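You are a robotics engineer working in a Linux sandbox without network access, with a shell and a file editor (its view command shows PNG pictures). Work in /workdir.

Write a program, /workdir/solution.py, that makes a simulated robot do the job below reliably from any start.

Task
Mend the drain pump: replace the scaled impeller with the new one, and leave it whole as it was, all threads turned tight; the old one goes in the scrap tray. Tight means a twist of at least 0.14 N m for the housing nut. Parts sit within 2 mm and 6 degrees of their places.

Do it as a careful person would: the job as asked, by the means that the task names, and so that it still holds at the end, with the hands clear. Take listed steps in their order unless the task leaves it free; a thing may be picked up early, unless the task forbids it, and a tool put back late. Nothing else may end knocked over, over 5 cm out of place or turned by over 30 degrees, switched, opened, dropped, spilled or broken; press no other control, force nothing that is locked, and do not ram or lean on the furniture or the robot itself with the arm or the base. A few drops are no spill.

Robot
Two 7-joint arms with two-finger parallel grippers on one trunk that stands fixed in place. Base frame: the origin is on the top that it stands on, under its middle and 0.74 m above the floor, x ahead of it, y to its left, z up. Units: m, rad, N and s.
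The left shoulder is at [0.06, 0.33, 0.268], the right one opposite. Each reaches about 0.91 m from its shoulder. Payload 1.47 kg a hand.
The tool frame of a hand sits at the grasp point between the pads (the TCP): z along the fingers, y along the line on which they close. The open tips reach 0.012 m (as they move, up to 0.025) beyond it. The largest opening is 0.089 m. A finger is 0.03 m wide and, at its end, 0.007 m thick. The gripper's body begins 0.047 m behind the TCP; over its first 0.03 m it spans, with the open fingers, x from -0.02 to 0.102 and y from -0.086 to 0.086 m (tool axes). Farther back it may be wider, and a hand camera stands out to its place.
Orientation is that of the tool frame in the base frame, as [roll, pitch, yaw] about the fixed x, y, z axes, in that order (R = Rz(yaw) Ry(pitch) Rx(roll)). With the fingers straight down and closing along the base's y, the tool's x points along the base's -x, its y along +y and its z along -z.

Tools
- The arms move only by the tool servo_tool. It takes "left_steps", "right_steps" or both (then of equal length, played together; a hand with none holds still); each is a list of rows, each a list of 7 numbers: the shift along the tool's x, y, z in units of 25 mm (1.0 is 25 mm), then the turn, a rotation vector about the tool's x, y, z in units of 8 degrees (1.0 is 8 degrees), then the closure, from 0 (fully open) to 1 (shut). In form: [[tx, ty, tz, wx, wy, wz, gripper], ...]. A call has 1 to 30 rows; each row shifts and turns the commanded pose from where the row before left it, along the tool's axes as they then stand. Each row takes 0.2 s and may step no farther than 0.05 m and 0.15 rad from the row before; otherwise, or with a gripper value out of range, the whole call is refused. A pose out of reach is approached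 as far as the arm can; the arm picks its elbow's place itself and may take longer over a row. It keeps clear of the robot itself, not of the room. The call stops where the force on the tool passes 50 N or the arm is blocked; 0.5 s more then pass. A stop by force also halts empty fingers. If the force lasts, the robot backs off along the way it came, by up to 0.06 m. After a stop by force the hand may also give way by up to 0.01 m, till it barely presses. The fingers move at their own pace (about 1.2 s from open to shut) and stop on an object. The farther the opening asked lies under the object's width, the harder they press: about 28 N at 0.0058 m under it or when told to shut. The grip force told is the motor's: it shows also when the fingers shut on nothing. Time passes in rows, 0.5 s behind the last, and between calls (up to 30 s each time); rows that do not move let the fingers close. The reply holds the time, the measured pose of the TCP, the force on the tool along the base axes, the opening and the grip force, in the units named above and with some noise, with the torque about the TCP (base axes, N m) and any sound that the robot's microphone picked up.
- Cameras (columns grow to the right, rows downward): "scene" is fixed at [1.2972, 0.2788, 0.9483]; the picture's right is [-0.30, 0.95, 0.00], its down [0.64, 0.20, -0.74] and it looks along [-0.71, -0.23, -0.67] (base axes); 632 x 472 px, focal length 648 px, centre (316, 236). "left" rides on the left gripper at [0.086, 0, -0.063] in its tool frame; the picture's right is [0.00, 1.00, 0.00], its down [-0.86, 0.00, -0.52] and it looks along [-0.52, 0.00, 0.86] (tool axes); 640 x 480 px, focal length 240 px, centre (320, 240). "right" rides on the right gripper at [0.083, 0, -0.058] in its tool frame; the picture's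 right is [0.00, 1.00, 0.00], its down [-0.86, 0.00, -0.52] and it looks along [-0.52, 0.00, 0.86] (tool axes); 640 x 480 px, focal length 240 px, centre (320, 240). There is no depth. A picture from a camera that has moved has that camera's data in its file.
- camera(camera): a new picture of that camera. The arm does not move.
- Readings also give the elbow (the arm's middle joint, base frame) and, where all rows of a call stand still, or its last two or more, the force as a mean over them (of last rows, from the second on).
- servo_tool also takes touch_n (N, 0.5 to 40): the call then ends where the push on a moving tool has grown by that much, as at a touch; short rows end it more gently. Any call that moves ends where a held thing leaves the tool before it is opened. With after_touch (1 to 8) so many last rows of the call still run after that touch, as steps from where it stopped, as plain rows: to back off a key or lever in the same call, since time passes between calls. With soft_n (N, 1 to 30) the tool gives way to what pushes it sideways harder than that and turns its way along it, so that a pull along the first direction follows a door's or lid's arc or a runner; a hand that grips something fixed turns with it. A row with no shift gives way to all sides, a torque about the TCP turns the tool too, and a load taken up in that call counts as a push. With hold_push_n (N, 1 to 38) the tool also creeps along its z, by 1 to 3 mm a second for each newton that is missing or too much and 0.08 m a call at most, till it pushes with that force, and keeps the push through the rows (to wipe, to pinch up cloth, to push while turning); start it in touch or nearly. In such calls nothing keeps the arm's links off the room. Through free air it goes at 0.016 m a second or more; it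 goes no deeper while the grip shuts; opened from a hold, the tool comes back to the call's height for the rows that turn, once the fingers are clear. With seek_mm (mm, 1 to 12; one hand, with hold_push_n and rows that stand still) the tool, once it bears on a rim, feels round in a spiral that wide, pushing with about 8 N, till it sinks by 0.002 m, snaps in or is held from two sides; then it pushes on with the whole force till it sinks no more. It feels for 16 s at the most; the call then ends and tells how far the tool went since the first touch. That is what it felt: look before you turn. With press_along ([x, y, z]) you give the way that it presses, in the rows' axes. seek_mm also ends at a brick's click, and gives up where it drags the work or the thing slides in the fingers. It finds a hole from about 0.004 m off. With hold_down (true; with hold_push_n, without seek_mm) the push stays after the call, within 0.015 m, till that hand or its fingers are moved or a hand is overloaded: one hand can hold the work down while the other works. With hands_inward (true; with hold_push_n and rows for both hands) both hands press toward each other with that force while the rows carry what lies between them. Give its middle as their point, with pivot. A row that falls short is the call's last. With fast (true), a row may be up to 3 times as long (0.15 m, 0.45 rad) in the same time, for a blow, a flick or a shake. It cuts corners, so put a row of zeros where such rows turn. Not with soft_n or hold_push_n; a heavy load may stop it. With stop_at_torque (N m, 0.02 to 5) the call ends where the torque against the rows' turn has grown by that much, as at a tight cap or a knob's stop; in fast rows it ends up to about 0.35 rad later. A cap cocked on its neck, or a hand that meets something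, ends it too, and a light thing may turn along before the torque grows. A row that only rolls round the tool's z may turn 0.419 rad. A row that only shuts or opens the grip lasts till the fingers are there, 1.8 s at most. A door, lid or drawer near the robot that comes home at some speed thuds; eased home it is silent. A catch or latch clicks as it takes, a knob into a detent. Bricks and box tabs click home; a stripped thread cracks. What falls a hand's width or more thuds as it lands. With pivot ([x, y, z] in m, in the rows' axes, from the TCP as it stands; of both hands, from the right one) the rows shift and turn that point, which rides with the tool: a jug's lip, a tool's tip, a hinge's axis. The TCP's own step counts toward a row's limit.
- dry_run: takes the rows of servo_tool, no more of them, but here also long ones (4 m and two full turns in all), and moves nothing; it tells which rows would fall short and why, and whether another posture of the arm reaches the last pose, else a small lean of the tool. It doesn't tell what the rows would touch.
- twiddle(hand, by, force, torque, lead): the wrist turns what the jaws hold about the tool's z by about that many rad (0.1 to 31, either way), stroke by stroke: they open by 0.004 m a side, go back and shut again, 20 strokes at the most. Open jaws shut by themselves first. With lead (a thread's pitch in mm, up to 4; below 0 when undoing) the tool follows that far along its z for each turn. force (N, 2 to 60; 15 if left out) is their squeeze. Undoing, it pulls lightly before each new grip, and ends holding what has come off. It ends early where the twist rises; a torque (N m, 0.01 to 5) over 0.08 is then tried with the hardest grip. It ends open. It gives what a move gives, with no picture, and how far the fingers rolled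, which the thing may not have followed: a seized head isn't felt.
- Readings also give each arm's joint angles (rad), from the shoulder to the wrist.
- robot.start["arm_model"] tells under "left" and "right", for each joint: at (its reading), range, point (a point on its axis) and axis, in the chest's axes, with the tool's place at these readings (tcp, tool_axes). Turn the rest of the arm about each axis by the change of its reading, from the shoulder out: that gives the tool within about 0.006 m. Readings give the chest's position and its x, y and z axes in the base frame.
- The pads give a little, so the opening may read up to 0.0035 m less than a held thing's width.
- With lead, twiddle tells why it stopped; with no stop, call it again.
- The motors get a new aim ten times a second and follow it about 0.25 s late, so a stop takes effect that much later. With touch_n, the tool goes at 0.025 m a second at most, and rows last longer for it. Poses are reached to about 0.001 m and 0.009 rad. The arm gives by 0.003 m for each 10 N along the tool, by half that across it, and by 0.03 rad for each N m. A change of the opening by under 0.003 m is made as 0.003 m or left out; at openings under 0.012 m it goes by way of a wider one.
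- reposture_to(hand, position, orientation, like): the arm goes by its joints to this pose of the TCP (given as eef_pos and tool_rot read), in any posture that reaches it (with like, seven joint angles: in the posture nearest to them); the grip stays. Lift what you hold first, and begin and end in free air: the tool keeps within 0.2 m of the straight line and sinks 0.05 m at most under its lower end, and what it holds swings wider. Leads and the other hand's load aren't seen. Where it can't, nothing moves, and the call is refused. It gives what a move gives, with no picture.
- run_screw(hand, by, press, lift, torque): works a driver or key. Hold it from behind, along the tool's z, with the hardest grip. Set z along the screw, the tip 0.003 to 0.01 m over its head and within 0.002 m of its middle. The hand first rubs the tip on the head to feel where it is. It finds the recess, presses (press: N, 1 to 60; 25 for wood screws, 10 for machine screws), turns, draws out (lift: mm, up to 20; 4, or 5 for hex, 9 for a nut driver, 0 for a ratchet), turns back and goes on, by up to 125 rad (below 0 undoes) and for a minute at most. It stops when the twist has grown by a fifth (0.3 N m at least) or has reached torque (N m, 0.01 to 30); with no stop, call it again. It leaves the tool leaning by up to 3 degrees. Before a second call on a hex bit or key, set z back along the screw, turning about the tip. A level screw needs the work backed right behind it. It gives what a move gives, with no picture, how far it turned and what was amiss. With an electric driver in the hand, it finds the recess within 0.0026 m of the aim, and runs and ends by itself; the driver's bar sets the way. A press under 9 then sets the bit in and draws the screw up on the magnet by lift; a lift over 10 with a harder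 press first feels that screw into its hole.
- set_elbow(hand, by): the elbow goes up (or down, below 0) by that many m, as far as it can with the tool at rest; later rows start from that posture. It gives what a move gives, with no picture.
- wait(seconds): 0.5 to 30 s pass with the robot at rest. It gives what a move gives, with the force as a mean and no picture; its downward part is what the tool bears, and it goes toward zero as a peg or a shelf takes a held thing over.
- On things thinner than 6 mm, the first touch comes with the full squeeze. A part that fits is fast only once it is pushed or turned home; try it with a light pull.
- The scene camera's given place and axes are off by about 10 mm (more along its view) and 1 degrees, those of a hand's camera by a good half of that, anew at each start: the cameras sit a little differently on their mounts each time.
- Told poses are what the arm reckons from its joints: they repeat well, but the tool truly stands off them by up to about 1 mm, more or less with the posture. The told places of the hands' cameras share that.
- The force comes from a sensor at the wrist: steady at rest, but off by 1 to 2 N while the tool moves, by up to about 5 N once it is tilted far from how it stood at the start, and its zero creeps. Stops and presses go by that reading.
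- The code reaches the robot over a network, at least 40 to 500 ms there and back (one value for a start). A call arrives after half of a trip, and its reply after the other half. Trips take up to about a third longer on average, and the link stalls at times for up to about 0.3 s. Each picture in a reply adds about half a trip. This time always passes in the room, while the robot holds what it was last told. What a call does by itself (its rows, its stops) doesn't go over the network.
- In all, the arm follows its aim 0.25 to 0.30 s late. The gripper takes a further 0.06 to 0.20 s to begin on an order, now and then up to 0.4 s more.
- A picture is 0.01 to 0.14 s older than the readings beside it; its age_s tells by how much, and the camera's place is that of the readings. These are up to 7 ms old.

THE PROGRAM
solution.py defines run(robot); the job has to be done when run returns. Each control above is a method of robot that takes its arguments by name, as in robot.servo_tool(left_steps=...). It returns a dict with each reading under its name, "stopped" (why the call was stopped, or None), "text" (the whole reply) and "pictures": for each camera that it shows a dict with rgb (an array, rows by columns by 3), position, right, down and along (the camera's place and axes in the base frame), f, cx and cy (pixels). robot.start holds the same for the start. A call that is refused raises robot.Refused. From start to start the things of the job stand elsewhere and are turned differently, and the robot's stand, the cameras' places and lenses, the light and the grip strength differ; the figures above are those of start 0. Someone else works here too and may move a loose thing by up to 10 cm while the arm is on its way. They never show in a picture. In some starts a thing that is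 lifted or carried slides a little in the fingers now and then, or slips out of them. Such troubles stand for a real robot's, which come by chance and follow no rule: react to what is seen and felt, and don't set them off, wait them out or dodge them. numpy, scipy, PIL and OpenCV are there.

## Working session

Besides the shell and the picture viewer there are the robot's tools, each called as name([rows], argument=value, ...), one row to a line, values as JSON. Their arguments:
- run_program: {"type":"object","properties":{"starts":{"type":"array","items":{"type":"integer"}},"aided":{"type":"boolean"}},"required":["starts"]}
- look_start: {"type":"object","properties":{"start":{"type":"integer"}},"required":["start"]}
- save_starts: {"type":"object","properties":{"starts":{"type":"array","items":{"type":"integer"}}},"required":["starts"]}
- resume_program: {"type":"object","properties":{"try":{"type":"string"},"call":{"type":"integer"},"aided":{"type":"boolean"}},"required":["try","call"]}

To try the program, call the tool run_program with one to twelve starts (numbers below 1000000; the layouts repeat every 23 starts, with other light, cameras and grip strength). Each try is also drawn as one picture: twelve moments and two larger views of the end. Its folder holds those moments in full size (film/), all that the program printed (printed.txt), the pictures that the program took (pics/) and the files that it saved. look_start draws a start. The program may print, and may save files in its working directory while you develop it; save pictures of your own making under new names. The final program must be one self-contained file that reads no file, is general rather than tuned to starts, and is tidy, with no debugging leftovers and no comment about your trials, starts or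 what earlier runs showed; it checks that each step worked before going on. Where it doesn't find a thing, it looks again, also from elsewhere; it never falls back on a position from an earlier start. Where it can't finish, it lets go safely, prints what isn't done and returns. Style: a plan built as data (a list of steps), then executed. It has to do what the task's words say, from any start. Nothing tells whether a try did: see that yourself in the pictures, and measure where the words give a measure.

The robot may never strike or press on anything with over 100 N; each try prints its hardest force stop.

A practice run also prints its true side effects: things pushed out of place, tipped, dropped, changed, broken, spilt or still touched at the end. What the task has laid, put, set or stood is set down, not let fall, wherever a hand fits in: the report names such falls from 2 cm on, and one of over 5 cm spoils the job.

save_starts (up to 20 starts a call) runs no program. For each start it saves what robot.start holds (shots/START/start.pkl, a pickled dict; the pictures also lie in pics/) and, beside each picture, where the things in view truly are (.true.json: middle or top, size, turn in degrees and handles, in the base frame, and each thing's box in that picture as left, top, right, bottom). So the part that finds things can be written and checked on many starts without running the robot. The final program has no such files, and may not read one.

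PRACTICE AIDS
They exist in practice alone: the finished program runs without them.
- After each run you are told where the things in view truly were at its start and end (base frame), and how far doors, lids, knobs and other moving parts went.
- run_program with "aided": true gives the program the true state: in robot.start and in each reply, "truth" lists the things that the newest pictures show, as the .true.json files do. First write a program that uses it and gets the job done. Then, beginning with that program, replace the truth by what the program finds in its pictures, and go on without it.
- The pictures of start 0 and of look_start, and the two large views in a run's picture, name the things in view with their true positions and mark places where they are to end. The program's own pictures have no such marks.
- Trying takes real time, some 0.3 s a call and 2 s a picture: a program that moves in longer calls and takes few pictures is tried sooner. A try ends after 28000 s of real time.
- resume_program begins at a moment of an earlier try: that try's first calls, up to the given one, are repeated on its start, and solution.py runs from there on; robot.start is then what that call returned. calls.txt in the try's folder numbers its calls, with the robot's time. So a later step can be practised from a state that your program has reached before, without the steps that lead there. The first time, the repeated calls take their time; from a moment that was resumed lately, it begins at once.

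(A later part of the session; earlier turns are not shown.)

```bash
cd /workdir; cat harness.py; cat scratch/lg.sh; cat scratch/tq.py; cat scratch/mock.py; cat scratch/mockall.sh; ls runs; tail -3 /tmp/mem.txt; df -h . | tail -1
```

```text
"""development harness: records calls, compares locators with the truth, replays a recording"""
import sys,os,pickle,time,traceback,builtins,importlib.util
import numpy as np
np.set_printoptions(precision=4,suppress=True,linewidth=250)
def load(path):
    out=[]
    with open(path,'rb') as f:
        while True:
            try: out.append(pickle.load(f))
            except EOFError: return out
class Done(Exception): pass
class Rec:
    class Refused(Exception): pass
    def __init__(s,robot,replay=None,upto=0,out='.'):
        s.robot=robot; s.old=replay; s.upto=upto; s.n=0; s.k=0; s.job=None
        s.start=replay[0] if replay else robot.start; s.last=s.start; s.truth=s.start.get('truth'); s.title=''
        s.f=open(out+'/log.pkl','wb') if robot else None; s.txt=open(out+'/log.txt','w',buffering=1)
        s.dump(s.start); s.locs=open(out+'/locs.pkl','wb')
    def dump(s,x):
        if s.f: pickle.dump(x,s.f); s.f.flush()
    def note(s,*a): s.txt.write(' '.join(map(str,a))+'\n')
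    def __getattr__(s,tool):
        def call(**kw):
            s.k+=1
            if s.old and s.n<s.upto:
                if s.k>=len(s.old): raise Done()
                t,k,o=s.old[s.k]
                if t!=tool: s.note('REPLAY MISMATCH',s.k,t,tool); raise Done('mismatch at %d: %s vs %s'%(s.n,t,tool))
            elif s.robot is None: raise Done()
            else:
                try: o=getattr(s.robot,tool)(**kw)
                except s.robot.Refused as e: o=str(e)
            s.dump((tool,kw,o))
            if isinstance(o,str): s.note('REFUSED',tool,{k:np.round(v,3).tolist() for k,v in kw.items() if k in('position','like')},o); raise s.Refused(o)
            s.n+=1
            if 'left_eef_pos' in o: s.last=o
            if o.get('truth') is not None: s.truth=o['truth']
            s.line(tool,kw,o); return o
        return call
    def line(s,tool,kw,o):
        if tool=='camera': s.note(s.n,'camera',kw['camera']); return
        h=kw.get('hand') or ('left' if 'left_steps' in kw else 'right'); rows=kw.get(h+'_steps')
        g={k:v for k,v in kw.items() if k in('touch_n','stop_at_torque','hold_push_n','seek_mm')}
        if 'seek_mm' in kw: s.note('  SEEK',[l for l in o['text'].split('\n') if not l.startswith(('left_','right_','chest','time'))])
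        d=''
        if rows: r=np.array(rows); d=f"{len(rows)}r dz{r[:,2].sum()*25:.1f} roll{np.radians(r[:,5].sum()*8):.2f} g{r[-1,6]:.2f}"
        elif 'like' in kw: d='like'+str(np.round(kw['like'],2).tolist())
        ex={k:v for k,v in o.items() if not k.startswith(('left','right','chest','stop')) and k not in('text','truth','pictures','time_s','stopped')}
        s.note(s.n,f"t{o['time_s']:.0f}",h[0],tool[:5],d,g or '','p',o[h+'_eef_pos'],'q',np.round(o[h+'_joint angles'],2).tolist(),'F',o[h+'_contact_force'],'Tz',o[h+'_torque'][2],'w',o[h+'_gripper_width'],o[h+'_finger_force'],(o['stopped'] or '').split('; the comm')[0].replace('stopped in ','!').replace(f' ({h} hand)','')[:70],ex or '',s.held(h))
    def true(s,name,near):
        key={'housing':'pump housing'}.get(name,'housing nut' if 'nut' in name else name); c=[]
        for t in s.truth or []:
            if t['name']==key and 'centre' in t:
                yaw=np.radians(t['yaw']); p=np.array(t['centre'],float)
                if key=='pump housing': yaw-=np.pi/2; p[:2]-=0.006*np.array([np.cos(yaw),np.sin(yaw)])
                p[2]-={'pump housing':.025,'housing nut':.0145}.get(key,.013)
                c.append((p,yaw,t['tilt']))
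        return min(c,key=lambda x:np.linalg.norm(x[0]-near)) if c else None
    def held(s,h):
        if not s.job: return ''
        a=s.job.arms[h=='right']
        if not a.hold: return ''
        from scipy.spatial.transform import Rotation
        p=np.array(s.last[h+'_eef_pos']); R=Rotation.from_euler('xyz',s.last[h+'_tool_rot']).as_matrix()
        t=s.true(a.hold.part.name,p)
        if t is None: return ''
        return f"HELD {np.round((R.T@(t[0]-p)-a.hold.offset)*1e3,1).tolist()} tilt {t[2]}"
def drive(robot,assist=False,replay=None,upto=0,out='.',hook=None):
    spec=importlib.util.spec_from_file_location('main','/workdir/main.py'); M=importlib.util.module_from_spec(spec); sys.modules['main']=M; spec.loader.exec_module(M)
    if robot: open(out+'/main_used.py','w').write(open('/workdir/main.py').read())
    r=Rec(robot,load(replay) if replay else None,upto,out)
    init=M.Job.__init__
    def i2(self,rb): init(self,rb); r.job=self
    M.Job.__init__=i2
    def pr(*a):
        t=' '.join(map(str,a)); r.note('##',t)
        if t.startswith(' ') or t[0].isupper(): builtins.print(f"[{r.n} t{r.last['time_s']:.0f} {r.title}]",t)
        else: r.title=t
    M.print=pr
    loc=M.Job.locate
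    def l2(self,view,part,foot,reach,yaw=None):
        f=loc(self,view,part,foot,reach,yaw); t=r.true(part.name,foot)
        pickle.dump(dict(k=r.k,name=part.name,foot=np.array(foot),reach=reach,yaw=yaw,mount=view.mount.copy(),found=f,true=t,place=part.place,title=r.title),r.locs); r.locs.flush()
        if t is None: r.note('  LOC',part.name,reach,f); return f
        per={'housing':2*np.pi,'new impeller':np.pi/3}.get(part.name)
        inside=M.apart(t[0],foot)<reach
        e=None if f is None else (np.round((f[0]-t[0])*1e3,1).tolist(),round(float(np.degrees(M.wrap(f[1]-t[1],per))),1) if per else '')
        bad=(f is None and inside) or (f is not None and (M.apart(f[0],t[0])>(0.005 if 'scaled' in part.name else 0.002) or (part.name=='housing' and abs(e[1])>1.5)))
        r.note('  LOC',part.name,part.place,reach,'err',e,'off',np.round((t[0]-foot)*1e3,1).tolist(),'tilt',t[2],'MISS' if bad else '')
        if bad and assist: return (M.at_height(t[0],foot[2]),t[1]) if inside else None
        return f
    M.Job.locate=l2
    cal=M.calibrate
    def c2(*a):
        f=cal(*a); t=r.true('housing',a[1]); r.note('  CAL',f,t); return f
    M.calibrate=c2
    if hook: hook(M,r)
    t0=time.process_time()
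    try: M.run(r)
    except Done as e: builtins.print('replay ended',e)
    except Exception: builtins.print(traceback.format_exc()[-1500:]); r.note(traceback.format_exc())
    builtins.print('end t',r.last['time_s'],'calls',r.n,'cpu',round(time.process_time()-t0))
    return M,r

def offsets(M,r):
    """aim beside the stud or shaft at each part's first try"""
    ins=M.Job.insert; done=set(); rng=np.random.default_rng()
    def i2(self,part,foot,grips,slack):
        if part.name not in done:
            done.add(part.name); d=rng.uniform(0.0015,0.0035)*M.heading(rng.uniform(0,7)); foot=foot+d; r.note('  OFFSET',(d*1e3).round(1))
        return ins(self,part,foot,grips,slack)
    M.Job.insert=i2
#!/bin/sh
# lg.sh run from to
sed -E "s/\{.(left|right) joints allow[^}]*\}//; s/\{'touch_n': ([0-9.]+)\}/T\1/; s/\{'stop_at_torque': ([0-9.]+)\}/Q\1/; s/, /,/g; s/stopped because //" runs/$1/log.txt | awk -v a=$2 -v b=$3 '{ if ($1 ~ /^[0-9]+$/) n=$1; if (n>=a && n<=b) print }' | cut -c1-${4:-230}
import sys,re
for run in sys.argv[1:]:
    print(run); out=[]; on=False
    for l in open(f'runs/{run}/log.txt'):
        if l.startswith('##'):
            if out: print('   ',' '.join(out)); out=[]
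            on='screw the' in l and 'unscrew' not in l or (on and l.startswith('##  '))
            if on: print(l.strip())
        elif on and ' servo ' in l:
            roll=float(re.search(r'roll(-?[\d.]+)',l)[1]); g=float(re.search(r' g([\d.]+)',l)[1]); tz=re.search(r'Tz (\S+)',l)[1]; w=re.search(r' w (\S+) (\S+)',l)
            q=re.search(r' q \[([^]]*)\]',l)[1].split(',')
            if g==1 and roll>0.03: out.append(f"{roll:.2f}:{tz}"+('!' if 'stopped' in l else '')+(f"({float(w[1])*1e3:.1f})" if roll<0.1 else ''))
    if out: print('   ',' '.join(out))
"""kinematic mock: checks the planning on all layouts"""
import sys,time,pickle,copy; sys.path.insert(0,'/workdir'); sys.path.insert(0,'/workdir/scratch')
import main; from main import *
import data
np.set_printoptions(precision=3,suppress=True,linewidth=200)
class Fake:
    class Refused(Exception): pass
    def __init__(s,st):
        s.start=pickle.load(open(data.rundir(st)+'/start.pkl','rb')); s.r={k:v for k,v in s.start.items() if k not in('pictures',)}
        s.neck=0; s.t=0; s.mingap=(1,''); s.log=[]; s.calls=0
    def bind(s,job): s.job=job; s.arms={a.name:a for a in job.arms}
    def setq(s,h,q):
        a=s.arms[h]; _,_,p,ax=a.forward(q[None]); s.r=dict(s.r)
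        s.r[h+'_joint angles']=q.tolist(); s.r[h+'_eef_pos']=p[0].tolist(); s.r[h+'_tool_rot']=Rotation.from_matrix(ax[0]).as_euler('xyz').tolist()
        if s.job.room.leaflet is not None:
            c,r=a.balls(q[None],a.opening); g=(leaflet_gap(c,s.job.room.leaflet)-r).min()
            if g<s.mingap[0]: s.mingap=(g,h,q)
    def reposture_to(s,hand,position,orientation,like):
        s.calls+=1; s.t+=3; s.setq(hand,np.array(like)); s.r['stopped']=None; return s.r
    def servo_tool(s,left_steps=None,right_steps=None,**g):
        h='left' if left_steps else 'right'; rows=left_steps or right_steps; a=s.arms[h]; s.calls+=1
        q=np.array(s.r[h+'_joint angles']); _,_,p,ax=a.forward(q[None]); p,ax=p[0],ax[0]
        assert len(rows)<=30
        s.t+=0.9
        for r in rows:
            d=np.array(r[:3])*0.025; w=np.radians(np.array(r[3:6])*8); s.t+=max(0.2,np.linalg.norm(d)/0.025 if 'touch_n' in g else 0)
            assert np.linalg.norm(d)<=0.05 and (np.linalg.norm(w)<=0.15 or (np.abs(r[:5]).max()==0 and abs(w[2])<=0.419)),r
            assert 0<=r[6]<=1
            p=p+ax@d; ax=ax@Rotation.from_rotvec(w).as_matrix()
            if np.abs(r[:6]).max()>0:
                q0=q; q,ok=a.inverse(p[None],ax[None],q[None]); q=q[0]
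                if not ok[0] and (abs(q[6])>3.05 or np.linalg.norm(a.forward(q[None])[2][0]-p)>0.002) or abs(q[6]-q0[6])>1: print('   !! row not reached',h,q,p)
                s.setq(h,q)
        s.r=dict(s.r); w=(1-rows[-1][6])*WIDEST
        if w<0.001: w=s.neck
        s.r[h+'_gripper_width']=w; s.r['stopped']=None
        if 'stop_at_torque' in g and s.nut.turned<4.5: s.r['stopped']='torque'
        s.r[h+'_torque']=[0,0,0.2 if w==s.neck else 0]
        return s.r
    def camera(s,camera): s.t+=0.5; return {'pictures':{camera:None}}
def runmock(st,verbose=False):
    f=Fake(st); job=Job(f); f.bind(job); T=data.truth(st)
    views=[View(o['pic'],np.zeros(6)) for o in data.survey(st)]
    Arm.look=lambda self: f.camera(self.name)
    rv=Job.read_views
    def read(self): self.views=views; return rv(self)
    job.read_views=lambda: read(job)
    (c,yaw),=T['pump housing'][:1]; yaw=np.radians(yaw-90); mid=at_height(c,0)-0.006*heading(yaw)
    main.calibrate=lambda *a:(np.zeros(6),mid,yaw)
    job.locate=lambda view,part,foot,reach,yaw=None:(foot,part.yaw if yaw is None else yaw)
    main.locate_tray=lambda v,a:(at_height(T['scrap tray'][0][0],0),0)
    main.locate_scaled=lambda v,a:(1,0)
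    def lower(arm,point,*a): arm.move(point); return 0
    job.lower=lower
    out=[]
    pk=Job.pick; sd=Job.set_down
    def pick(arm,part,grips): grip=grips[0]; f.neck=part.kind.neck; out.append(f"{arm.name[0]}^{part.name[:3]}"+(f"t{np.degrees(tilt_of(grip.axes)):.0f}" if abs(tilt_of(grip.axes))>.05 else '')+(f"s{grip.joints[2]:.1f}" if grip.joints[2] else '')); pk(job,arm,part,grips)
    def setd(arm,foot,grips,place): grip=grips[0]; out.append(f"{arm.name[0]}v{place[:2]}{foot[:2].round(2)}"+(f"t{np.degrees(tilt_of(grip.axes)):.0f}" if abs(tilt_of(grip.axes))>.05 else '')); sd(job,arm,foot,grips,place)
    job.pick=pick; job.set_down=setd
    t0=time.time(); ok=True
    for title,step,*names in PLAN:
        parts=[job.parts[n] for n in names]
        if parts: f.neck=parts[0].kind.neck; f.nut=parts[0]
        if verbose: print(title,round(f.t),round(time.time()-t0,1))
        if not job.attempt(step,*parts): print('FAILED',title); ok=False; break
    spans=[round(job.turning_place(job.parts[n])[1],1) for n in NUTS] if ok else 0
    print(st,job.worker and job.worker.name,[round(float(job.room.clearance(a.pivots[1],[])),2) for a in job.arms],'spans',spans,'t',round(f.t),'calls',f.calls,'cpu',round(time.time()-t0),'leafgap',round(f.mingap[0],3),' '.join(out))
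if __name__=='__main__':
    for st in sys.argv[1:]:
        try: runmock(int(st),len(sys.argv)==2)
        except Exception as e:
            if len(sys.argv)==2: raise
            print(st,'EXC',repr(e))
cd /workdir
(timeout 560 python3 scratch/mock.py 0 1 2 3 4 5 6 7 8 9 10 11 > scratch/m1.txt 2>&1 & timeout 560 python3 scratch/mock.py 12 13 14 15 16 17 18 19 20 21 22 > scratch/m2.txt 2>&1; wait); cat scratch/m1.txt scratch/m2.txt | grep -v '^    \|\^^' | uniq -c | cut -c6-${1:-330}
003_start0
004_start0
005_start0
006_start0
007_start0
008_start0
009_start0
010_start0
011_start0
012_start0
013_start12
014_start12
015_start0
016_start0
016_start2
016_start7
016_start8
017_start1
017_start10
017_start11
017_start12
017_start13
017_start14
017_start15
017_start3
017_start4
017_start5
017_start6
017_start9
018_start16
018_start17
018_start18
018_start19
018_start20
018_start21
018_start22
020_start0
020_start16
020_start3
020_start8
021_start16
022_start1
022_start10
022_start13
022_start15
022_start16
022_start22
022_start3
022_start4
Mem:            3984         385        3268          13         556        3598
Mem:            3984         371        3446          13         392        3612
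Mem:            3984         366        3451          13         392        3618
/dev/vda        252G  3.0G   79G   4% /
```

```bash
cd /workdir; ps aux | head -30; sh scratch/lg.sh 022_start1 40 75 260
```

```text
USER       PID %CPU %MEM    VSZ   RSS TTY      STAT START   TIME COMMAND
root         1  0.4  0.3  65548 13468 ?        S<Ll 20:11   0:59 /process_api --firecracker-init --addr 0.0.0.0:2024 --max-ws-buffer-size 32768 --block-local-connections --log-vsock-port 5002 --control-vsock-port 5001 --listen-vsock-port 2024 --tcp-readiness-only --auth-required
root         2  0.0  0.0      0     0 ?        S    20:11   0:00 [kthreadd]
root         3  0.0  0.0      0     0 ?        S    20:11   0:00 [pool_workqueue_release]
root         4  0.0  0.0      0     0 ?        I<   20:11   0:00 [kworker/R-rcu_gp]
root         5  0.0  0.0      0     0 ?        I<   20:11   0:00 [kworker/R-sync_wq]
root         6  0.0  0.0      0     0 ?        I<   20:11   0:00 [kworker/R-kvfree_rcu_reclaim]
root         7  0.0  0.0      0     0 ?        I<   20:11   0:00 [kworker/R-slub_flushwq]
root         8  0.0  0.0      0     0 ?        I<   20:11   0:00 [kworker/R-netns]
root        10  0.0  0.0      0     0 ?        I<   20:11   0:00 [kworker/0:0H-kblockd]
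root        13  0.0  0.0      0     0 ?        I<   20:11   0:00 [kworker/R-mm_percpu_wq]
root        14  0.0  0.0      0     0 ?        S    20:11   0:00 [ksoftirqd/0]
root        15  0.0  0.0      0     0 ?        I    20:11   0:02 [rcu_preempt]
root        16  0.0  0.0      0     0 ?        S    20:11   0:00 [rcu_exp_par_gp_kthread_worker/0]
root        17  0.0  0.0      0     0 ?        S    20:11   0:00 [rcu_exp_gp_kthread_worker]
root        18  0.0  0.0      0     0 ?        S    20:11   0:00 [migration/0]
root        19  0.0  0.0      0     0 ?        I<   20:11   0:00 [kworker/R-vmap_drain]
root        20  0.0  0.0      0     0 ?        I<   20:11   0:00 [kworker/R-vmap_drain_helpers]
root        21  0.0  0.0      0     0 ?        S    20:11   0:00 [cpuhp/0]
root        22  0.0  0.0      0     0 ?        S    20:11   0:00 [cpuhp/1]
root        23  0.0  0.0      0     0 ?        S    20:11   0:00 [migration/1]
root        24  0.0  0.0      0     0 ?        S    20:11   0:00 [ksoftirqd/1]
root        26  0.0  0.0      0     0 ?        I<   20:11   0:00 [kworker/1:0H-kblockd]
root        27  0.0  0.0      0     0 ?        S    20:11   0:00 [kdevtmpfs]
root        28  0.0  0.0      0     0 ?        I<   20:11   0:00 [kworker/R-inet_frag_wq]
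root        29  0.0  0.0      0     0 ?        I    20:11   0:00 [rcu_tasks_kthread]
root        30  0.0  0.0      0     0 ?        I    20:11   0:00 [rcu_tasks_rude_kthread]
root        31  0.0  0.0      0     0 ?        I<   20:11   0:00 [kworker/R-cgroup_pidlist_destroy]
root        32  0.0  0.0      0     0 ?        S    20:11   0:00 [kauditd]
root        33  0.0  0.0      0     0 ?        S<   20:11   0:00 [pr/ttyS0]
40 t73 l repos like[1.63,-0.68,-1.93,1.89,-0.03,1.59,0.15]  p [0.4287,0.4216,0.1788] q [1.61,-0.7,-1.9,1.89,-0.05,1.59,0.17] F [-2.3,-1.0,-0.3] Tz 0.18 w 0.0888 0.0   
41 t75 l repos like[1.95,-0.25,-2.9,1.33,-0.06,1.57,0.0]  p [0.3549,0.7828,0.3692] q [1.83,-0.26,-2.76,1.33,-0.09,1.57,0.02] F [0.1,-0.2,-0.2] Tz -0.01 w 0.0888 0.0   
42 t77 r repos like[1.68,-0.13,-1.84,1.53,-0.06,1.4,0.04]  p [0.5703,-0.4444,0.4041] q [1.63,-0.17,-1.76,1.53,-0.11,1.4,0.07] F [0.1,-0.2,0.4] Tz 0.0 w 0.0888 0.0   
43 t79 r repos like[1.53,-0.0,-0.92,1.75,-0.03,1.22,0.05]  p [0.4899,-0.0376,0.3459] q [1.53,0.0,-0.92,1.75,-0.03,1.23,0.05] F [0.1,-0.2,0.1] Tz 0.01 w 0.0888 0.1   
44 t82 r repos like[1.37,0.13,-0.0,1.97,0.0,1.04,0.06]  p [0.1599,0.1607,0.2] q [1.34,0.13,0.03,1.97,-0.0,1.04,0.07] F [0.2,-0.2,0.2] Tz 0.0 w 0.0888 0.1   
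45 camera right
46 t85 r repos like[1.29,0.25,-0.0,1.94,0.0,0.96,-1.06]  p [0.2026,0.1733,0.1598] q [1.26,0.25,0.04,1.93,-0.01,0.96,-1.05] F [0.0,-0.2,0.1] Tz 0.01 w 0.0888 0.0   
47 camera right
48 t88 r repos like[1.3,0.39,-0.0,1.73,0.0,1.02,-2.11]  p [0.2141,0.2167,0.1597] q [1.24,0.39,0.06,1.73,-0.03,1.03,-2.08] F [-0.1,-0.3,0.2] Tz 0.0 w 0.0888 0.1   
49 camera right
50 t91 r servo 10r dz-240.0 roll0.00 g0.00  p [0.2144,0.216,0.4001] q [1.22,0.41,0.12,1.0,-0.05,1.73,-2.08] F [-0.1,-0.2,0.0] Tz 0.01 w 0.0888 0.1   
51 t96 r repos like[1.44,0.38,-0.0,1.04,0.0,1.72,1.97]  p [0.1316,0.2276,0.3998] q [1.48,0.38,-0.05,1.04,0.02,1.72,1.96] F [0.0,-0.1,0.1] Tz 0.0 w 0.0888 0.1   
52 t98 r servo 8r dz210.0 roll0.00 g0.00  p [0.1318,0.2273,0.2173] q [1.46,0.32,-0.02,1.67,0.01,1.16,1.96] F [-0.2,-0.2,0.2] Tz 0.0 w 0.0888 0.0   
53 t99 r servo 2r dz27.3 roll0.00 g0.00  p [0.1319,0.2273,0.2174] q [1.46,0.32,-0.02,1.67,0.01,1.16,1.96] F [-0.1,-0.2,0.3] Tz 0.01 w 0.0888 0.1   
##   the right arm falls short
54 t101 r servo 2r dz-22.6 roll0.00 g0.00  p [0.1318,0.2273,0.2405] q [1.46,0.3,-0.02,1.62,0.0,1.22,1.96] F [0.0,-0.2,0.1] Tz 0.0 w 0.0888 0.0   
55 t104 r repos like[1.39,0.11,-0.0,1.88,0.0,1.16,0.35]  p [0.1483,0.1653,0.2402] q [1.27,0.1,0.13,1.88,-0.01,1.15,0.36] F [-0.2,-0.2,0.0] Tz -0.02 w 0.0888 0.1   
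56 t105 r servo 3r dz40.0 roll-0.00 g0.00  p [0.1478,0.1653,0.1993] q [1.27,0.14,0.13,1.96,-0.02,1.04,0.36] F [-0.2,-0.2,0.1] Tz 0.0 w 0.0888 0.0   
57 camera right
58 t107 r repos like[1.31,0.22,-0.0,1.98,0.0,0.95,-0.79]  p [0.1933,0.1661,0.16] q [1.33,0.22,-0.02,1.97,0.01,0.96,-0.8] F [-0.1,-0.3,0.1] Tz -0.01 w 0.0888 0.0   
59 camera right
60 t110 r repos like[1.29,0.35,-0.0,1.78,0.0,1.01,-1.85]  p [0.2156,0.2049,0.1598] q [1.23,0.35,0.06,1.78,-0.03,1.01,-1.83] F [-0.3,-0.3,0.1] Tz -0.01 w 0.0888 0.0   
61 camera right
62 t113 r servo 9r dz-240.0 roll-0.00 g0.00  p [0.2151,0.204,0.4002] q [1.21,0.36,0.12,1.08,-0.04,1.7,-1.83] F [-0.1,-0.3,0.1] Tz 0.0 w 0.0888 0.0   
63 t118 r repos like[1.44,0.38,-0.0,1.04,0.0,1.72,1.97]  p [0.1317,0.2272,0.3993] q [1.46,0.38,-0.04,1.05,0.02,1.71,1.96] F [-0.2,-0.3,-0.1] Tz 0.0 w 0.0888 0.1   
64 t120 r servo 8r dz210.0 roll0.00 g0.00  p [0.132,0.2272,0.2171] q [1.45,0.31,-0.01,1.67,0.0,1.16,1.96] F [-0.3,-0.3,0.0] Tz 0.0 w 0.0888 0.1   
65 t121 r servo 2r dz27.1 roll0.00 g0.00  p [0.1321,0.2272,0.2171] q [1.45,0.31,-0.01,1.67,0.0,1.16,1.96] F [-0.2,-0.3,0.2] Tz 0.0 w 0.0888 0.1   
##   the right arm falls short
66 t122 r servo 2r dz-22.9 roll0.00 g0.00  p [0.1318,0.2275,0.2406] q [1.45,0.3,-0.01,1.62,0.0,1.22,1.96] F [0.0,-0.3,0.1] Tz 0.0 w 0.0888 0.0   
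67 t125 r repos like[1.39,0.11,-0.0,1.88,0.0,1.16,0.35]  p [0.1488,0.1653,0.2399] q [1.26,0.1,0.14,1.89,-0.01,1.15,0.35] F [-0.1,-0.1,-0.2] Tz -0.01 w 0.0888 0.0   
68 t126 r servo 3r dz40.0 roll-0.00 g0.00  p [0.1487,0.1655,0.1992] q [1.25,0.14,0.14,1.96,-0.02,1.04,0.36] F [-0.1,-0.2,0.2] Tz 0.01 w 0.0888 0.1   
69 camera right
70 t129 r repos like[1.31,0.22,-0.0,1.98,0.0,0.95,-0.79]  p [0.1937,0.1656,0.1595] q [1.3,0.22,0.0,1.97,-0.0,0.96,-0.79] F [0.1,-0.3,-0.1] Tz -0.01 w 0.0888 0.1   
71 camera right
72 t131 r repos like[1.29,0.35,-0.0,1.78,0.0,1.01,-1.85]  p [0.2161,0.2051,0.1596] q [1.23,0.36,0.07,1.78,-0.03,1.01,-1.84] F [-0.1,-0.2,-0.1] Tz 0.0 w 0.0888 0.1   
73 camera right
74 t134 r servo 9r dz-240.0 roll-0.00 g0.00  p [0.2153,0.2045,0.3999] q [1.2,0.36,0.12,1.08,-0.04,1.71,-1.83] F [-0.1,-0.1,-0.2] Tz 0.0 w 0.0888 0.0   
75 t139 r repos like[1.44,0.38,-0.0,1.04,0.0,1.72,1.97]  p [0.1317,0.2272,0.3999] q [1.46,0.38,-0.02,1.05,0.01,1.71,1.96] F [-0.1,-0.2,-0.1] Tz 0.0 w 0.0888 0.1   
```

```bash
cd /workdir; for r in 13 16; do sh scratch/lg.sh 022_start$r 50 62 260; echo; done; grep -h "MISS" runs/022_*/log.txt; grep -c LOC runs/022_*/log.txt; grep -h SEEK runs/022_*/log.txt | cut -c1-300
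```

```text
50 camera left
51 t108 l servo 4r dz-80.0 roll0.00 g0.00  p [0.0879,-0.1439,0.2394] q [1.42,0.01,0.1,2.0,-0.0,1.13,1.25] F [-0.1,0.2,-0.1] Tz 0.0 w 0.0888 0.1   
52 t113 l repos like[1.35,0.13,-0.0,1.85,0.0,1.16,-2.06]  p [0.1744,-0.1673,0.2397] q [1.3,0.13,0.05,1.85,-0.01,1.17,-2.06] F [0.1,0.2,0.0] Tz 0.01 w 0.0888 0.0   
53 t114 l servo 3r dz50.0 roll0.00 g0.00  p [0.1743,-0.1671,0.189] q [1.29,0.17,0.06,1.95,-0.01,1.02,-2.05] F [-0.1,0.1,-0.1] Tz 0.01 w 0.0888 0.0   
54 camera left
  CAL (array([ 0.0026,-0.0021, 0.0189, 0.0015, 0.0025, 0.0022]),array([ 0.1294,-0.1546, 0.    ]),np.float64(3.1486305798245167)) (array([ 0.13 ,-0.155, 0.06 ]),np.float64(-3.141592653589793),0)
## unscrew the first nut
55 t121 l repos like[1.33,0.19,-0.0,2.05,0.0,0.9,0.0]  p [0.1803,-0.1541,0.1453] q [1.29,0.19,0.04,2.05,-0.01,0.9,0.01] F [0.0,0.0,-0.2] Tz 0.0 w 0.0888 0.1   
56 t123 l servo 3r dz35.0 roll-0.00 g0.63 T6 p [0.18,-0.1549,0.1296] q [1.28,0.22,0.04,2.07,-0.01,0.86,0.01] F [0.0,-0.1,0.0] Tz 0.0 w 0.0328 0.1 !row 2: the force on the tool changed by as much as was asked  
##   the fingers met something on their way down to the first nut
57 t124 l servo 1r dz0.0 roll0.00 g0.50  p [0.1805,-0.1547,0.1297] q [1.28,0.22,0.04,2.07,-0.01,0.86,0.01] F [-0.2,0.2,-0.1] Tz 0.0 w 0.0449 0.0   
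58 t127 l servo 3r dz-50.0 roll0.00 g0.50 T15 p [0.1804,-0.1546,0.1801] q [1.28,0.15,0.05,2.0,-0.01,0.99,0.01] F [-0.1,0.2,-0.3] Tz 0.0 w 0.0449 0.1   
59 t129 l repos like[1.33,0.19,-0.0,2.05,0.0,0.9,0.0]  p [0.1801,-0.1546,0.1454] q [1.27,0.19,0.06,2.05,-0.01,0.9,0.01] F [0.0,-0.1,0.0] Tz 0.0 w 0.0449 0.0   
60 t131 l servo 3r dz35.0 roll-0.00 g0.63 T6 p [0.1798,-0.1543,0.1101] q [1.26,0.25,0.06,2.09,-0.02,0.8,0.02] F [-0.1,0.0,-0.2] Tz 0.0 w 0.0328 0.1   
61 t134 l servo 9r dz-0.0 roll2.40 g0.63  p [0.1806,-0.1545,0.1106] q [0.98,0.26,0.36,2.09,-0.13,0.81,-2.31] F [0.0,0.1,-0.3] Tz 0.0 w 0.0328 0.1   
62 t136 l servo 1r dz0.0 roll0.00 g1.00  p [0.1807,-0.1547,0.1107] q [0.98,0.26,0.36,2.09,-0.13,0.81,-2.31] F [-0.1,-0.3,-0.3] Tz 0.02 w 0.022 27.8   

50 camera left
51 t103 l repos like[1.42,0.18,0.0,1.93,0.0,1.03,2.2]  p [0.1372,-0.1779,0.1899] q [1.41,0.18,0.01,1.93,-0.0,1.03,2.21] F [0.2,0.1,-0.4] Tz 0.0 w 0.0887 0.1   
52 camera left
  CAL (array([-0.0005, 0.0055, 0.0047,-0.0083,-0.0004, 0.0034]),array([ 0.1705,-0.145 , 0.    ]),np.float64(6.2695876074672485)) (array([ 0.17 ,-0.145, 0.06 ]),np.float64(0.0),0)
## unscrew the first nut
53 t109 l repos like[1.45,0.13,0.0,2.14,0.0,0.88,-0.0]  p [0.119,-0.1439,0.1457] q [1.32,0.13,0.13,2.14,-0.02,0.88,0.02] F [0.2,0.2,-0.7] Tz 0.0 w 0.0887 0.1   
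54 t111 l servo 3r dz35.0 roll-0.00 g0.63 T6 p [0.1204,-0.1436,0.1286] q [1.32,0.16,0.13,2.16,-0.03,0.83,0.02] F [0.5,-0.1,-0.2] Tz 0.0 w 0.0328 0.2 !row 2: the force on the tool changed by as much as was asked  
##   the fingers met something on their way down to the first nut
55 t113 l servo 1r dz0.0 roll0.00 g0.50  p [0.1195,-0.1448,0.1292] q [1.32,0.16,0.13,2.15,-0.03,0.83,0.02] F [0.1,0.2,-0.5] Tz -0.01 w 0.0447 0.2   
56 t116 l servo 3r dz-50.0 roll0.00 g0.50 T15 p [0.1193,-0.1441,0.1795] q [1.31,0.08,0.14,2.09,-0.01,0.97,0.01] F [0.3,0.0,-0.6] Tz -0.01 w 0.0447 0.1   
57 t117 l repos like[1.45,0.13,0.0,2.14,0.0,0.88,-0.0]  p [0.1194,-0.1446,0.1453] q [1.3,0.13,0.15,2.14,-0.03,0.88,0.02] F [0.2,0.3,-0.4] Tz 0.0 w 0.0447 0.0   
58 t120 l servo 3r dz35.0 roll-0.00 g0.63 T6 p [0.1189,-0.1445,0.1101] q [1.4,0.19,0.05,2.17,-0.02,0.78,0.01] F [0.2,0.1,-0.4] Tz 0.0 w 0.0328 0.2   
59 t123 l servo 9r dz-0.0 roll2.40 g0.63  p [0.1191,-0.1449,0.1103] q [1.18,0.2,0.28,2.17,-0.08,0.78,-2.35] F [0.3,0.0,-0.5] Tz 0.0 w 0.0328 0.1   
60 t124 l servo 1r dz0.0 roll0.00 g1.00  p [0.1189,-0.1454,0.1106] q [1.18,0.2,0.28,2.17,-0.07,0.78,-2.35] F [-1.4,-2.3,-0.5] Tz -0.09 w 0.0215 27.7   
61 t128 l servo 15r dz-0.8 roll-4.80 g1.00  p [0.1189,-0.1456,0.1113] q [1.57,0.19,-0.12,2.17,0.03,0.78,2.37] F [-1.8,-2.8,-0.5] Tz -0.04 w 0.0215 27.2   
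62 t133 l servo 15r dz0.8 roll4.80 g0.63  p [0.1192,-0.144,0.1104] q [1.14,0.19,0.31,2.18,-0.08,0.78,-2.34] F [0.0,0.2,-0.5] Tz 0.01 w 0.0328 0.1   

  LOC third nut lost 0.13 err ([120.3, 31.4, -0.5], '') off [-49.3, -47.6, 0.5] tilt 0 MISS
runs/022_start1/log.txt:0
runs/022_start10/log.txt:6
runs/022_start13/log.txt:7
runs/022_start15/log.txt:9
runs/022_start16/log.txt:6
runs/022_start22/log.txt:4
runs/022_start3/log.txt:9
runs/022_start4/log.txt:6
  SEEK ["right joints allow a turn about the tool's z of: [2.793, -4.014]", 'the right tool went since the first touch: [-0.005, -0.0029, -0.0158]', 'stopped in row 2 (right hand): it sank and bears again, or is held from two sides; the commanded pose is now the measured one']
  SEEK ["right joints allow a turn about the tool's z of: [3.491, -2.793]", 'the right tool went since the first touch: [-0.0012, 0.0019, -0.0031]', 'stopped in row 2 (right hand): it sank and bears again, or is held from two sides; the commanded pose is now the measured one']
  SEEK ["right joints allow a turn about the tool's z of: [3.142, -3.665]", 'the right tool went since the first touch: [0.0005, -0.0044, -0.0092]', 'stopped in row 2 (right hand): it sank and bears again, or is held from two sides; the commanded pose is now the measured one']
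  SEEK ["right joints allow a turn about the tool's z of: [2.967, -3.142]", 'the right tool went since the first touch: [-0.0004, -0.0001, -0.0012]', 'stopped in row 2 (right hand): it sank and bears again, or is held from two sides; the commanded pose is now the measured one']
  SEEK ["left joints allow a turn about the tool's z of: [3.84, -3.142]", 'the left tool went since the first touch: [0.0009, -0.0002, -0.001]', 'stopped in row 2 (left hand): it sank and bears again, or is held from two sides; the commanded pose is now the measured one']
  SEEK ["left joints allow a turn about the tool's z of: [4.189, -2.618]", 'the left tool went since the first touch: [-0.0009, 0.0017, -0.0008]', 'stopped in row 2 (left hand): it sank and bears again, or is held from two sides; the commanded pose is now the measured one']
  SEEK ["left joints allow a turn about the tool's z of: [3.142, -3.142]", 'the left tool went since the first touch: [0.0004, -0.0005, -0.0012]', 'stopped in row 2 (left hand): it sank and bears again, or is held from two sides; the commanded pose is now the measured one']
  SEEK ["left joints allow a turn about the tool's z of: [1.92, -0.873]", 'the left tool went since the first touch: [-0.0026, 0.001, -0.009]', 'stopped in row 2 (left hand): it sank and bears again, or is held from two sides; the commanded pose is now the measured one']
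  SEEK ["left joints allow a turn about the tool's z of: [4.712, -2.269]", 'the left tool went since the first touch: [0.0003, -0.001, -0.0141]', 'stopped in row 2 (left hand): it sank and bears again, or is held from two sides; the commanded pose is now the measured one']
  SEEK ["left joints allow a turn about the tool's z of: [3.491, -2.793]", 'the left tool went since the first touch: [-0.0041, -0.0019, -0.0212]', 'stopped in row 2 (left hand): it sank and bears again, or is held from two sides; the commanded pose is now the measured one']
  SEEK ["left joints allow a turn about the tool's z of: [3.142, -3.142]", 'the left tool went since the first touch: [-0.0004, 0.0044, -0.009]', 'stopped in row 2 (left hand): it sank and bears again, or is held from two sides; the commanded pose is now the measured one']
  SEEK ["left joints allow a turn about the tool's z of: [2.094, -1.222]", 'the left tool went since the first touch: [0.001, 0.0032, -0.009]', 'stopped in row 2 (left hand): it sank and bears again, or is held from two sides; the commanded pose is now the measured one']
  SEEK ["left joints allow a turn about the tool's z of: [2.967, -2.967]", 'the left tool went since the first touch: [0.0008, 0.0003, -0.0067]', 'stopped in row 2 (left hand): it sank and bears again, or is held from two sides; the commanded pose is now the measured one']
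  SEEK ["left joints allow a turn about the tool's z of: [3.491, -2.967]", 'the left tool went since the first touch: [-0.0006, 0.0012, -0.0143]', 'stopped in row 2 (left hand): it sank and bears again, or is held from two sides; the commanded pose is now the measured one']
  SEEK ["left joints allow a turn about the tool's z of: [4.363, -1.745]", 'the left tool went since the first touch: [-0.005, 0.0007, -0.0069]', 'stopped in row 2 (left hand): it sank and bears again, or is held from two sides; the commanded pose is now the measured one']
  SEEK ["left joints allow a turn about the tool's z of: [4.538, -1.745]", 'the left tool went since the first touch: [0.0048, -0.0005, -0.0145]', 'stopped in row 2 (left hand): it sank and bears again, or is held from two sides; the commanded pose is now the measured one']
  SEEK ["left joints allow a turn about the tool's z of: [3.142, -3.142]", 'the left tool went since the first touch: [-0.0034, -0.0013, -0.0091]', 'stopped in row 2 (left hand): it sank and bears again, or is held from two sides; the commanded pose is now the measured one']
  SEEK ["left joints allow a turn about the tool's z of: [3.142, -2.967]", 'the left tool went since the first touch: [-0.0044, 0.0008, -0.0096]', 'stopped in row 2 (left hand): it sank and bears again, or is held from two sides; the commanded pose is now the measured one']
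  SEEK ["left joints allow a turn about the tool's z of: [3.665, -3.316]", 'the left tool went since the first touch: [0.0002, -0.0007, -0.0032]', 'stopped in row 2 (left hand): it sank and bears again, or is held from two sides; the commanded pose is now the measured one']
  SEEK ["right joints allow a turn about the tool's z of: [3.316, -3.665]", 'the right tool went since the first touch: [-0.0009, -0.0007, -0.0003]', 'stopped in row 2 (right hand): it sank and bears again, or is held from two sides; the commanded pose is now the measured one']
  SEEK ["right joints allow a turn about the tool's z of: [3.491, -2.793]", 'the right tool went since the first touch: [0.0002, -0.0001, -0.0016]', 'stopped in row 2 (right hand): it sank and bears again, or is held from two sides; the commanded pose is now the measured one']
  SEEK ["right joints allow a turn about the tool's z of: [3.142, -3.665]", 'the right tool went since the first touch: [-0.0002, -0.0005, -0.0003]', 'stopped in row 2 (right hand): it sank and bears again, or is held from two sides; the commanded pose is now the measured one']
  SEEK ["right joints allow a turn about the tool's z of: [2.269, -0.524]", 'the right tool went since the first touch: [0.0002, -0.0001, -0.0141]', 'stopped in row 2 (right hand): it sank and bears again, or is held from two sides; the commanded pose is now the measured one']
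  SEEK ["right joints allow a turn about the tool's z of: [1.571, -1.222]", 'the right tool went since the first touch: [-0.0003, -0.0007, -0.0186]', 'stopped in row 2 (right hand): it sank and bears again, or is held from two sides; the commanded pose is now the measured one']
  SEEK ["right joints allow a turn about the tool's z of: [3.142, -3.142]", 'the right tool went since the first touch: [-0.0004, 0.0001, -0.001]', 'stopped in row 2 (right hand): it sank and bears again, or is held from two sides; the commanded pose is now the measured one']
  SEEK ["right joints allow a turn about the tool's z of: [2.967, -2.967]", 'the right tool went since the first touch: [0.0002, -0.0003, -0.0004]', 'stopped in row 2 (right hand): it sank and bears again, or is held from two sides; the commanded pose is now the measured one']
  SEEK ["left joints allow a turn about the tool's z of: [4.538, -2.269]", 'the left tool went since the first touch: [-0.0023, 0.0015, -0.0167]', 'stopped in row 2 (left hand): it sank and bears again, or is held from two sides; the commanded pose is now the measured one']
  SEEK ["left joints allow a turn about the tool's z of: [4.712, -1.571]", 'the left tool went since the first touch: [-0.0008, -0.0021, -0.0196]', 'stopped in row 2 (left hand): it sank and bears again, or is held from two sides; the commanded pose is now the measured one']
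  SEEK ["left joints allow a turn about the tool's z of: [3.142, -2.967]", 'the left tool went since the first touch: [-0.0003, -0.002, -0.0016]', 'stopped in row 2 (left hand): it sank and bears again, or is held from two sides; the commanded pose is now the measured one']
  SEEK ["left joints allow a turn about the tool's z of: [2.967, -2.967]", 'the left tool went since the first touch: [-0.001, 0.0006, -0.007]', 'stopped in row 2 (left hand): it sank and bears again, or is held from two sides; the commanded pose is now the measured one']
  SEEK ["left joints allow a turn about the tool's z of: [1.222, -1.571]", 'the left tool went since the first touch: [0.0034, 0.0006, -0.0092]', 'stopped in row 2 (left hand): it sank and bears again, or is held from two sides; the commanded pose is now the measured one']
```

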